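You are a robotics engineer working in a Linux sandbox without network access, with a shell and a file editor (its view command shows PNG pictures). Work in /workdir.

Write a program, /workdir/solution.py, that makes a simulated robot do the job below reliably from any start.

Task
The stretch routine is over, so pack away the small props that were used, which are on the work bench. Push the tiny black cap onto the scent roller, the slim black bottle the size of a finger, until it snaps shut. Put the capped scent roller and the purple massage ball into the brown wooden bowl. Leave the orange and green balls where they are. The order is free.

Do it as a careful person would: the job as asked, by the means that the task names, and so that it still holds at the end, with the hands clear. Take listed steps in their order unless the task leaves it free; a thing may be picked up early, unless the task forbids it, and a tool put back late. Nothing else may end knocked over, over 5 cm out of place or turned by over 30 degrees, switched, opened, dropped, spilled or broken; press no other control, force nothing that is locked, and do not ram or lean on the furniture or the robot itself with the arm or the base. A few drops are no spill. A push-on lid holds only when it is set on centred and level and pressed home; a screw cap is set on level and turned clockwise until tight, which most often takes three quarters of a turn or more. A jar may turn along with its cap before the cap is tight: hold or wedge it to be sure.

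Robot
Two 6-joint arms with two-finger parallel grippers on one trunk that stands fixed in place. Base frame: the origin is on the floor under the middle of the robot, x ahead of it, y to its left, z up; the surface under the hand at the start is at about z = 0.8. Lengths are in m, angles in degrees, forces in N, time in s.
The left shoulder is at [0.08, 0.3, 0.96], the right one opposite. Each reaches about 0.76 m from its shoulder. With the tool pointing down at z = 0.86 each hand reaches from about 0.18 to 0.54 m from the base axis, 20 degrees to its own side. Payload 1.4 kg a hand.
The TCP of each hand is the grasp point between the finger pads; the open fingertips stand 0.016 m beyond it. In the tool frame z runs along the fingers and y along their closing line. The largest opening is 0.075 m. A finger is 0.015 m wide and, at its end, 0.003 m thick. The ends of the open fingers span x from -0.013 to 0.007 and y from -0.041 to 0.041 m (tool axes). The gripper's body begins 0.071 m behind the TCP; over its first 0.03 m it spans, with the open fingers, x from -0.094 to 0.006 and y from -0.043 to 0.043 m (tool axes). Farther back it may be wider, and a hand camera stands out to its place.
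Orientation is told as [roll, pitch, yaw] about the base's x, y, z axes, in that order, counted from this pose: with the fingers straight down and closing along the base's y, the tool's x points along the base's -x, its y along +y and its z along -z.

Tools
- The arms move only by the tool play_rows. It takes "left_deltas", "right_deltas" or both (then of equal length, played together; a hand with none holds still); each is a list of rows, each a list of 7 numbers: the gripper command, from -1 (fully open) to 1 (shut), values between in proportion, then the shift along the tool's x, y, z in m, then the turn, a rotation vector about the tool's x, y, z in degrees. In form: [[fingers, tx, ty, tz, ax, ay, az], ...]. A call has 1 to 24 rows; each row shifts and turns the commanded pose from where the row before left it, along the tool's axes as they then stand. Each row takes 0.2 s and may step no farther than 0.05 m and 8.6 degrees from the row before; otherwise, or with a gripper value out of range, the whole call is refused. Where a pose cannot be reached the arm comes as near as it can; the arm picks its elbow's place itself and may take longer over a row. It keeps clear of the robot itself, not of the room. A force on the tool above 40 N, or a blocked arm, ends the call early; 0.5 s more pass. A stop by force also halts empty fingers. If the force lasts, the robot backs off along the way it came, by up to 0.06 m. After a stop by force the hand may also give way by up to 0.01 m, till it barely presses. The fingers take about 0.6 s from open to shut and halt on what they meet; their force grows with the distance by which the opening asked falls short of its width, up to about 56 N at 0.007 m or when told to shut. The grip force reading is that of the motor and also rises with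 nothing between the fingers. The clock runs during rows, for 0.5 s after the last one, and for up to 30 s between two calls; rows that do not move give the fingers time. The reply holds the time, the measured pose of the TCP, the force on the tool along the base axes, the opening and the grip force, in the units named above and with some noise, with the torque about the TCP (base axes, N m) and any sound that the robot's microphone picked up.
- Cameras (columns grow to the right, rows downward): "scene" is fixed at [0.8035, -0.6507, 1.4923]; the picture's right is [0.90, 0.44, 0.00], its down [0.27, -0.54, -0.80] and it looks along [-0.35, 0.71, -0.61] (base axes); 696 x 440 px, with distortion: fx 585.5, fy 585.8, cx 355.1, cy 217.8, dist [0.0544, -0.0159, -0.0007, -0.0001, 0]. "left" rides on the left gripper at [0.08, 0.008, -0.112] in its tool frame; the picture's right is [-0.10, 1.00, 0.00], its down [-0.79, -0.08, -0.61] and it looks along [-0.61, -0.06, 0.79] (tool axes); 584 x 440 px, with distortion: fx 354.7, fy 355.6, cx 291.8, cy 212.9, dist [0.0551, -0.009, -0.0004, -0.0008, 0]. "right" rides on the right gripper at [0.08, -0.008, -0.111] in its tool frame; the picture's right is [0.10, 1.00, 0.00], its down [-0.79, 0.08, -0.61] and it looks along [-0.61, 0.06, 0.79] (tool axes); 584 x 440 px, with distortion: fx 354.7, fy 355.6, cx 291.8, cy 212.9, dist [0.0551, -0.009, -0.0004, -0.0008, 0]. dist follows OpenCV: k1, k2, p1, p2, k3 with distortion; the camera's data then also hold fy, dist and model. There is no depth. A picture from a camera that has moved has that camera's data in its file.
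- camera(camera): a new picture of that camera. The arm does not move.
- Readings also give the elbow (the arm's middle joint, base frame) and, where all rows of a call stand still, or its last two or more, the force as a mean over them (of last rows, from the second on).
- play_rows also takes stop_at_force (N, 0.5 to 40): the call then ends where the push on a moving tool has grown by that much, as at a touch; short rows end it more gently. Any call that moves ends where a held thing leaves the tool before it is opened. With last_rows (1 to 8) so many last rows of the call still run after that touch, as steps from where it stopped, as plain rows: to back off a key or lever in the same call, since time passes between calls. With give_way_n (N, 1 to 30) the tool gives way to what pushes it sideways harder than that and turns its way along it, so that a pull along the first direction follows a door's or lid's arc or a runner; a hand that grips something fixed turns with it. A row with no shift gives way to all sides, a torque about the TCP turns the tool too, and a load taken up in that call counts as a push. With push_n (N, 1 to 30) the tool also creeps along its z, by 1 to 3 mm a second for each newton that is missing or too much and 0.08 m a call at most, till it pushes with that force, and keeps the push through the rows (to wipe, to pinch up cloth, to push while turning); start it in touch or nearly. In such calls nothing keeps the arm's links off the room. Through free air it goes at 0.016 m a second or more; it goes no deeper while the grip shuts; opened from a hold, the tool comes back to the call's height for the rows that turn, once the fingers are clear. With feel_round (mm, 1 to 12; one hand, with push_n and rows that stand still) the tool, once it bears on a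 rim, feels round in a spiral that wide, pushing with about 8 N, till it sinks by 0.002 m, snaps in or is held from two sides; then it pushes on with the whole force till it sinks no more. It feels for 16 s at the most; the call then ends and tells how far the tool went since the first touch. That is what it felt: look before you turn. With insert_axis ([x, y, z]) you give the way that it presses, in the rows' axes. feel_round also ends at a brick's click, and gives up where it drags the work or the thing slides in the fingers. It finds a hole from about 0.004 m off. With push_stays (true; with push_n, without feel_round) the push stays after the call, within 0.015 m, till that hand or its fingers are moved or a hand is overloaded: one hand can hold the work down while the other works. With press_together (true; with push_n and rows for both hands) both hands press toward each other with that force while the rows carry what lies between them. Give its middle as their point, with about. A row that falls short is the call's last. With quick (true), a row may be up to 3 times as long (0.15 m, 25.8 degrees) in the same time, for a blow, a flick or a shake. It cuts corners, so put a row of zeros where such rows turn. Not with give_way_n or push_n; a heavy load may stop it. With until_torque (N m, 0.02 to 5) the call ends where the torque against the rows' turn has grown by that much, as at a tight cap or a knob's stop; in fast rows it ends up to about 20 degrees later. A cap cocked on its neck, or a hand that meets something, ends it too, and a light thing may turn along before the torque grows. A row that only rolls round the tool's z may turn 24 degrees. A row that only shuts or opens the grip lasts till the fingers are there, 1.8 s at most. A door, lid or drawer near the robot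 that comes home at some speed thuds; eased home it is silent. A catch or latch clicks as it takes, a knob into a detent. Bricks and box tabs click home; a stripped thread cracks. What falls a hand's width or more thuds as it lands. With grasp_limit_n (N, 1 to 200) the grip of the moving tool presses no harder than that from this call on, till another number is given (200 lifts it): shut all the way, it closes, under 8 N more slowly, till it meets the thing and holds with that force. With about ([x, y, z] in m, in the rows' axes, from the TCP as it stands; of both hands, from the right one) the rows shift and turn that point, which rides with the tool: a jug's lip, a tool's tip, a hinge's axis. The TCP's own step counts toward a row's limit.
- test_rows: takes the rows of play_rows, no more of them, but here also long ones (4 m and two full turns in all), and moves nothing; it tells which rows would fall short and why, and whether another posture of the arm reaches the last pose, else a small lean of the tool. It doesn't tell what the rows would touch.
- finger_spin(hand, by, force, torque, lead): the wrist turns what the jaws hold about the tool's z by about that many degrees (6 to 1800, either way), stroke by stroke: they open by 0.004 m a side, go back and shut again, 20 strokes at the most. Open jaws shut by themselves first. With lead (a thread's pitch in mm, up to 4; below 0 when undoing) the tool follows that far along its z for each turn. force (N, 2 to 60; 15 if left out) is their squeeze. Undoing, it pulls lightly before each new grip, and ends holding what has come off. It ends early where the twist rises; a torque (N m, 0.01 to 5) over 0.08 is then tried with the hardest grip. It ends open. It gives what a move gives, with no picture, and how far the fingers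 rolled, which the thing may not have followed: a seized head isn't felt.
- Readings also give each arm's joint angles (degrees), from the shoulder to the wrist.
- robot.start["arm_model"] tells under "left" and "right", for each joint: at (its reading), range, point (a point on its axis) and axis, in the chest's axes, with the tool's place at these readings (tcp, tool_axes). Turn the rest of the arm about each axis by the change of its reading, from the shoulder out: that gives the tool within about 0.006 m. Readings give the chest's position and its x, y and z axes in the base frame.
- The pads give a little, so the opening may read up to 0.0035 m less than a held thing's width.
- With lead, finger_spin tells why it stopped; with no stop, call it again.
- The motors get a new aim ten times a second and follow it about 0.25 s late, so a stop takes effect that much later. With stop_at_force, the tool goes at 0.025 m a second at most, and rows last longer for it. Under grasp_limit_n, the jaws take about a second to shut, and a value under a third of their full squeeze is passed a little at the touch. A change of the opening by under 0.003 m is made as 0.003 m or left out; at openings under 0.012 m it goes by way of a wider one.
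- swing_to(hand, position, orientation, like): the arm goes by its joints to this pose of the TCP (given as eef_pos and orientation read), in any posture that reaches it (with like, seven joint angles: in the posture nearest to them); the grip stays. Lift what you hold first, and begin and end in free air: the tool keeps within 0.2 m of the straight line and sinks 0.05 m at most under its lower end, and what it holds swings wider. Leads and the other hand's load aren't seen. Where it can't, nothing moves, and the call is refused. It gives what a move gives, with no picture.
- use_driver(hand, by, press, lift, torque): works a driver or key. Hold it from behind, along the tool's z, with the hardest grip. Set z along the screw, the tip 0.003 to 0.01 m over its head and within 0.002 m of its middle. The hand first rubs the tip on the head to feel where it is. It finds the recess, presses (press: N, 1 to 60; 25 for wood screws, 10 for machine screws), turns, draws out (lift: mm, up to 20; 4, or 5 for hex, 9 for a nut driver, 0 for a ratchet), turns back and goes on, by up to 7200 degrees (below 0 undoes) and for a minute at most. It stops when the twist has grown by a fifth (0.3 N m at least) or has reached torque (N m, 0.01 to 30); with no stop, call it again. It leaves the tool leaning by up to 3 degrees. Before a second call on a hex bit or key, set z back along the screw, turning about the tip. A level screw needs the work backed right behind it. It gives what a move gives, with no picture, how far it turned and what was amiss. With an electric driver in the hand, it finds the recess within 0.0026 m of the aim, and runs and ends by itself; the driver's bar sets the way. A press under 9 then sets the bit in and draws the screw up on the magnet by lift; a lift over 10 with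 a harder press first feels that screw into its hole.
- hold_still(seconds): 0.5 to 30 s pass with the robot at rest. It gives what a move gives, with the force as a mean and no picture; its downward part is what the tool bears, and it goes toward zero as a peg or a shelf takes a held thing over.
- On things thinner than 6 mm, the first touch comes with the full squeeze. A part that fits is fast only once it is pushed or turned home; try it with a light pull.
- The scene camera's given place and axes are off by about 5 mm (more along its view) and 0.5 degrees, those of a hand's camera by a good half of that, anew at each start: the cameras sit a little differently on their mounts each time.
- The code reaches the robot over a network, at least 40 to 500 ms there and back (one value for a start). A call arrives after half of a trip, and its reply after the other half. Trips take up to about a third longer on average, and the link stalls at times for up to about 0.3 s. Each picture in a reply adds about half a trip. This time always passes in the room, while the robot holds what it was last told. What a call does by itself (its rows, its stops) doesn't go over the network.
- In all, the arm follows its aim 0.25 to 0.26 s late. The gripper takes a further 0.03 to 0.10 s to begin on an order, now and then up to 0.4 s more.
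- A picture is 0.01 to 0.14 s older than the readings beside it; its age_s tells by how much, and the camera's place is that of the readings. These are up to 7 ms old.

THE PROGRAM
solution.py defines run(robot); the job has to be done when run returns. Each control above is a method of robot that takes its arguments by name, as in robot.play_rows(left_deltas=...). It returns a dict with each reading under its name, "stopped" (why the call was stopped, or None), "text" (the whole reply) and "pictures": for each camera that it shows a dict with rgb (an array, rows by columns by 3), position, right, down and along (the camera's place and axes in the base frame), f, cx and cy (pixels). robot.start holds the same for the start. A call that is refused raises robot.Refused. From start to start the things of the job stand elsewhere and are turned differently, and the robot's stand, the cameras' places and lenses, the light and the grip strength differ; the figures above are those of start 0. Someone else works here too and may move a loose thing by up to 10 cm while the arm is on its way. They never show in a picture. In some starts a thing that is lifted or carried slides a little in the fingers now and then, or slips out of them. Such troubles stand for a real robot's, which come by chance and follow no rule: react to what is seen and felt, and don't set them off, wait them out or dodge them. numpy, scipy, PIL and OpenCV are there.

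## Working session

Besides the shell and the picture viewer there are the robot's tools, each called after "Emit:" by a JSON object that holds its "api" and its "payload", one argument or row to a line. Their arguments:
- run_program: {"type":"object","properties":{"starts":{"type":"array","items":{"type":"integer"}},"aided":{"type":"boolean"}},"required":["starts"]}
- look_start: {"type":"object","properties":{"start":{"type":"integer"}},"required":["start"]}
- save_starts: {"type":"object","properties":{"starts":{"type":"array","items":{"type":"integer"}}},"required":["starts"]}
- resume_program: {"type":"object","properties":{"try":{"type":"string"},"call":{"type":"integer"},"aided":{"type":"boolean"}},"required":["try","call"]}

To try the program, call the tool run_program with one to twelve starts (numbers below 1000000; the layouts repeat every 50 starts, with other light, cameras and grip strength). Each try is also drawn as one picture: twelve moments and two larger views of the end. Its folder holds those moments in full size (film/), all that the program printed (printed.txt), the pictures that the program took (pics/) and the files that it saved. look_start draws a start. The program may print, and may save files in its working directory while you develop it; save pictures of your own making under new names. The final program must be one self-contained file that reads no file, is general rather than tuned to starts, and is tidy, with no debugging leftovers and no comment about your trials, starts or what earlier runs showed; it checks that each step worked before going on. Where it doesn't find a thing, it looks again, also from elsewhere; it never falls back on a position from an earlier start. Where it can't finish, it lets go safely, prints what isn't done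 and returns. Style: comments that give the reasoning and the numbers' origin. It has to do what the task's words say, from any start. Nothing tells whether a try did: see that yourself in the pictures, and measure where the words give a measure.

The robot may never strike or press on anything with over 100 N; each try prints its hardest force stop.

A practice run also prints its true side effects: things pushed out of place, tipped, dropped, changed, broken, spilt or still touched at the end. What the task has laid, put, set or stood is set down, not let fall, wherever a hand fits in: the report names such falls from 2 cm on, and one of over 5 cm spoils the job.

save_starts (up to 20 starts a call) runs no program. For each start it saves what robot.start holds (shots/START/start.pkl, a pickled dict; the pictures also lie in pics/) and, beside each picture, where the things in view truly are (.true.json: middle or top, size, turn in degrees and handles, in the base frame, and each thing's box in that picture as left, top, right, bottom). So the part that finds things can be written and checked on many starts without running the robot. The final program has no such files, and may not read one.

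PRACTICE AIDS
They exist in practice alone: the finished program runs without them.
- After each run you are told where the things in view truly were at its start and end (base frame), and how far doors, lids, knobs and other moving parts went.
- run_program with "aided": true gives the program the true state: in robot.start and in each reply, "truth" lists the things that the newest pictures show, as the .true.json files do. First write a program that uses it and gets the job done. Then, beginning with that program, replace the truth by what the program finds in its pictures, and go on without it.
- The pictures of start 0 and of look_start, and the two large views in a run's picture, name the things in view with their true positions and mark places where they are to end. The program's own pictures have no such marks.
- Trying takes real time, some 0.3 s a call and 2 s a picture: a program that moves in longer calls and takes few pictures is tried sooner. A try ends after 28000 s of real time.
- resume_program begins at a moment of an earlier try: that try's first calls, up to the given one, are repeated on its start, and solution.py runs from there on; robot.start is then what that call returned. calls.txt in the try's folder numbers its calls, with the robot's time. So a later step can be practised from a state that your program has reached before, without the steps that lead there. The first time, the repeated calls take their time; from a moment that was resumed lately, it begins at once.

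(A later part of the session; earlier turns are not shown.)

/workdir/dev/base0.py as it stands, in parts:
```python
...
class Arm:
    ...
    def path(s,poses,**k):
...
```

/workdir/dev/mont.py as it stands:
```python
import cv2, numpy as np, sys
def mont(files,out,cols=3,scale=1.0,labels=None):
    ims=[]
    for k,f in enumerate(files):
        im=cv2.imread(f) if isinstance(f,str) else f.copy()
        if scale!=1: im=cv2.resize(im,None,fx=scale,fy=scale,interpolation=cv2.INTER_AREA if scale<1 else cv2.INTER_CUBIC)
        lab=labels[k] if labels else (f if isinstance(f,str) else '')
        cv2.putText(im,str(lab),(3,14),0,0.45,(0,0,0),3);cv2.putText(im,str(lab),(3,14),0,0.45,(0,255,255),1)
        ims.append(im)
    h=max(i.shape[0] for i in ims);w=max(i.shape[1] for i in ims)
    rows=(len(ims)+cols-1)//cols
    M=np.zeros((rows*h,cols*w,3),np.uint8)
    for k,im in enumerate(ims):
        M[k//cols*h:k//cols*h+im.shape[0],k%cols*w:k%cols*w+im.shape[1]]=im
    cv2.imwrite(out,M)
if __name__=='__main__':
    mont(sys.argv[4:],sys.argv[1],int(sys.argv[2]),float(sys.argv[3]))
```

View /tmp/m.png

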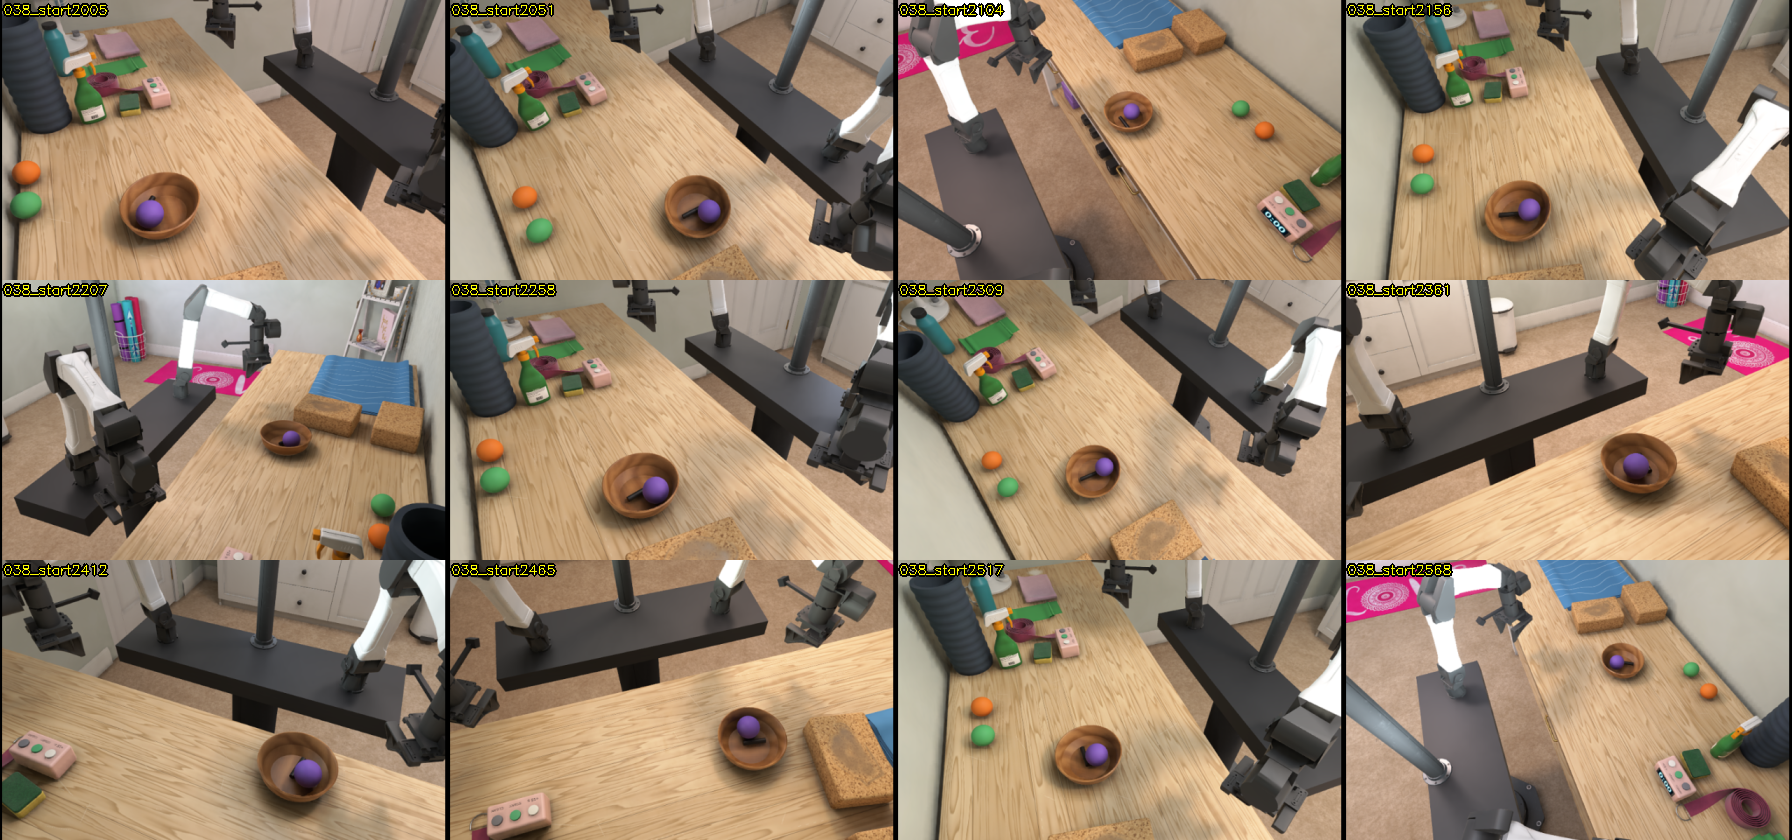

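```bash
cd /workdir && cat > /tmp/a.py <<'E'
import sys,glob;sys.path.insert(0,'/workdir/dev')
import cv2,numpy as np
from mont import mont
S={'038_start2005':['123','140'],'038_start2309':['113','125'],'038_start2568':['105','122'],'036_start1563':['101','115'],'036_start1720':['104','116'],'036_start1771':['107','119']}
ims=[];lab=[]
for j in (0,1):
  for r,n in S.items():
    im=cv2.imread(f'runs/{r}/pics/{n[j]}_left.png')
    ims.append(im[0:320,140:440] if j==0 else cv2.resize(im[120:333,215:415],(300,320),interpolation=cv2.INTER_CUBIC));lab.append(r+' '+n[j])
mont(ims,'/tmp/m.png',6,1.0,lab)
E
python3 /tmp/a.py; md5sum solution.py; wc -l solution.py; grep -n "open(\|imread\|pickle\|truth\|imwrite" solution.py
```

```text
4a4dedeaa44a420c5edf5439d0f3b759  solution.py
1833 solution.py
```

View /tmp/m.png

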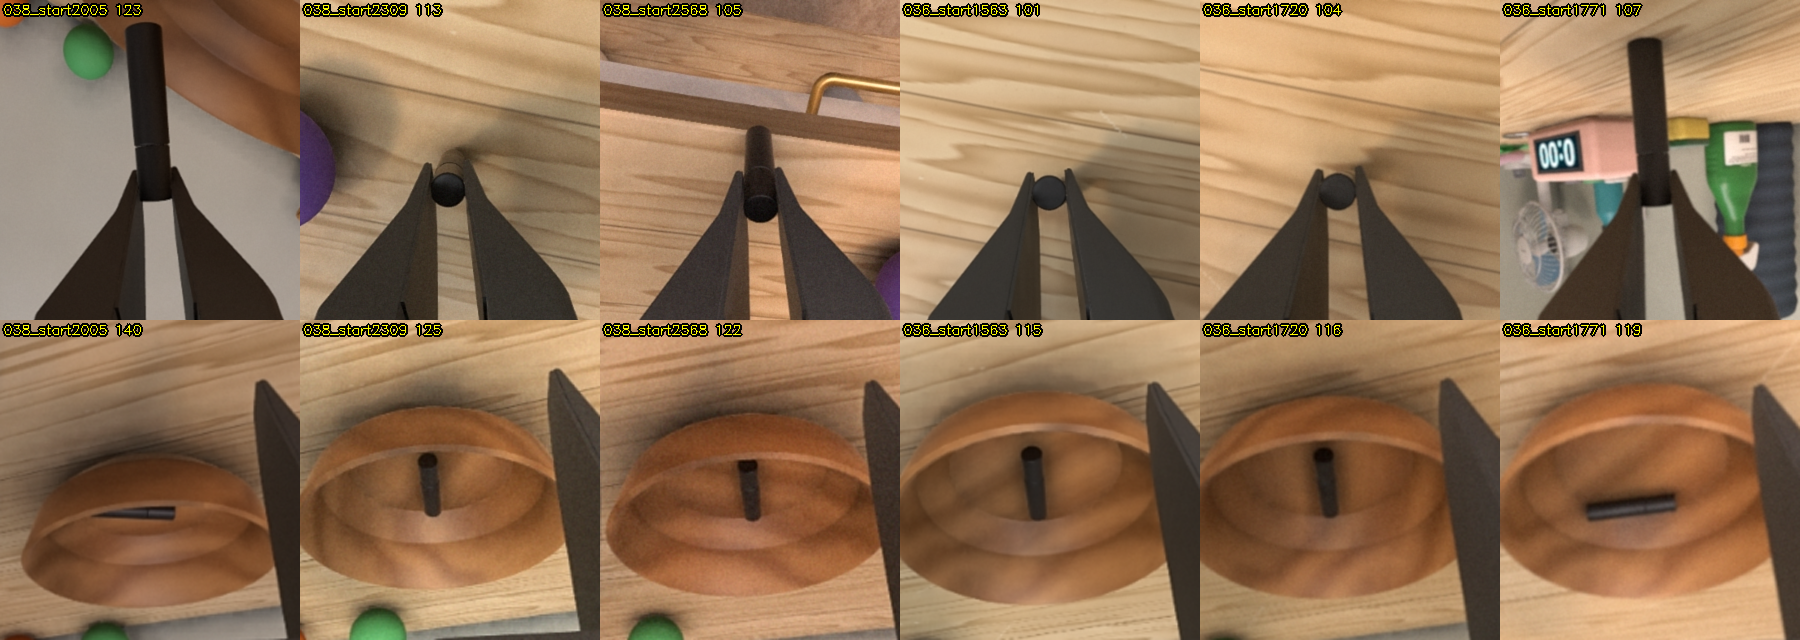

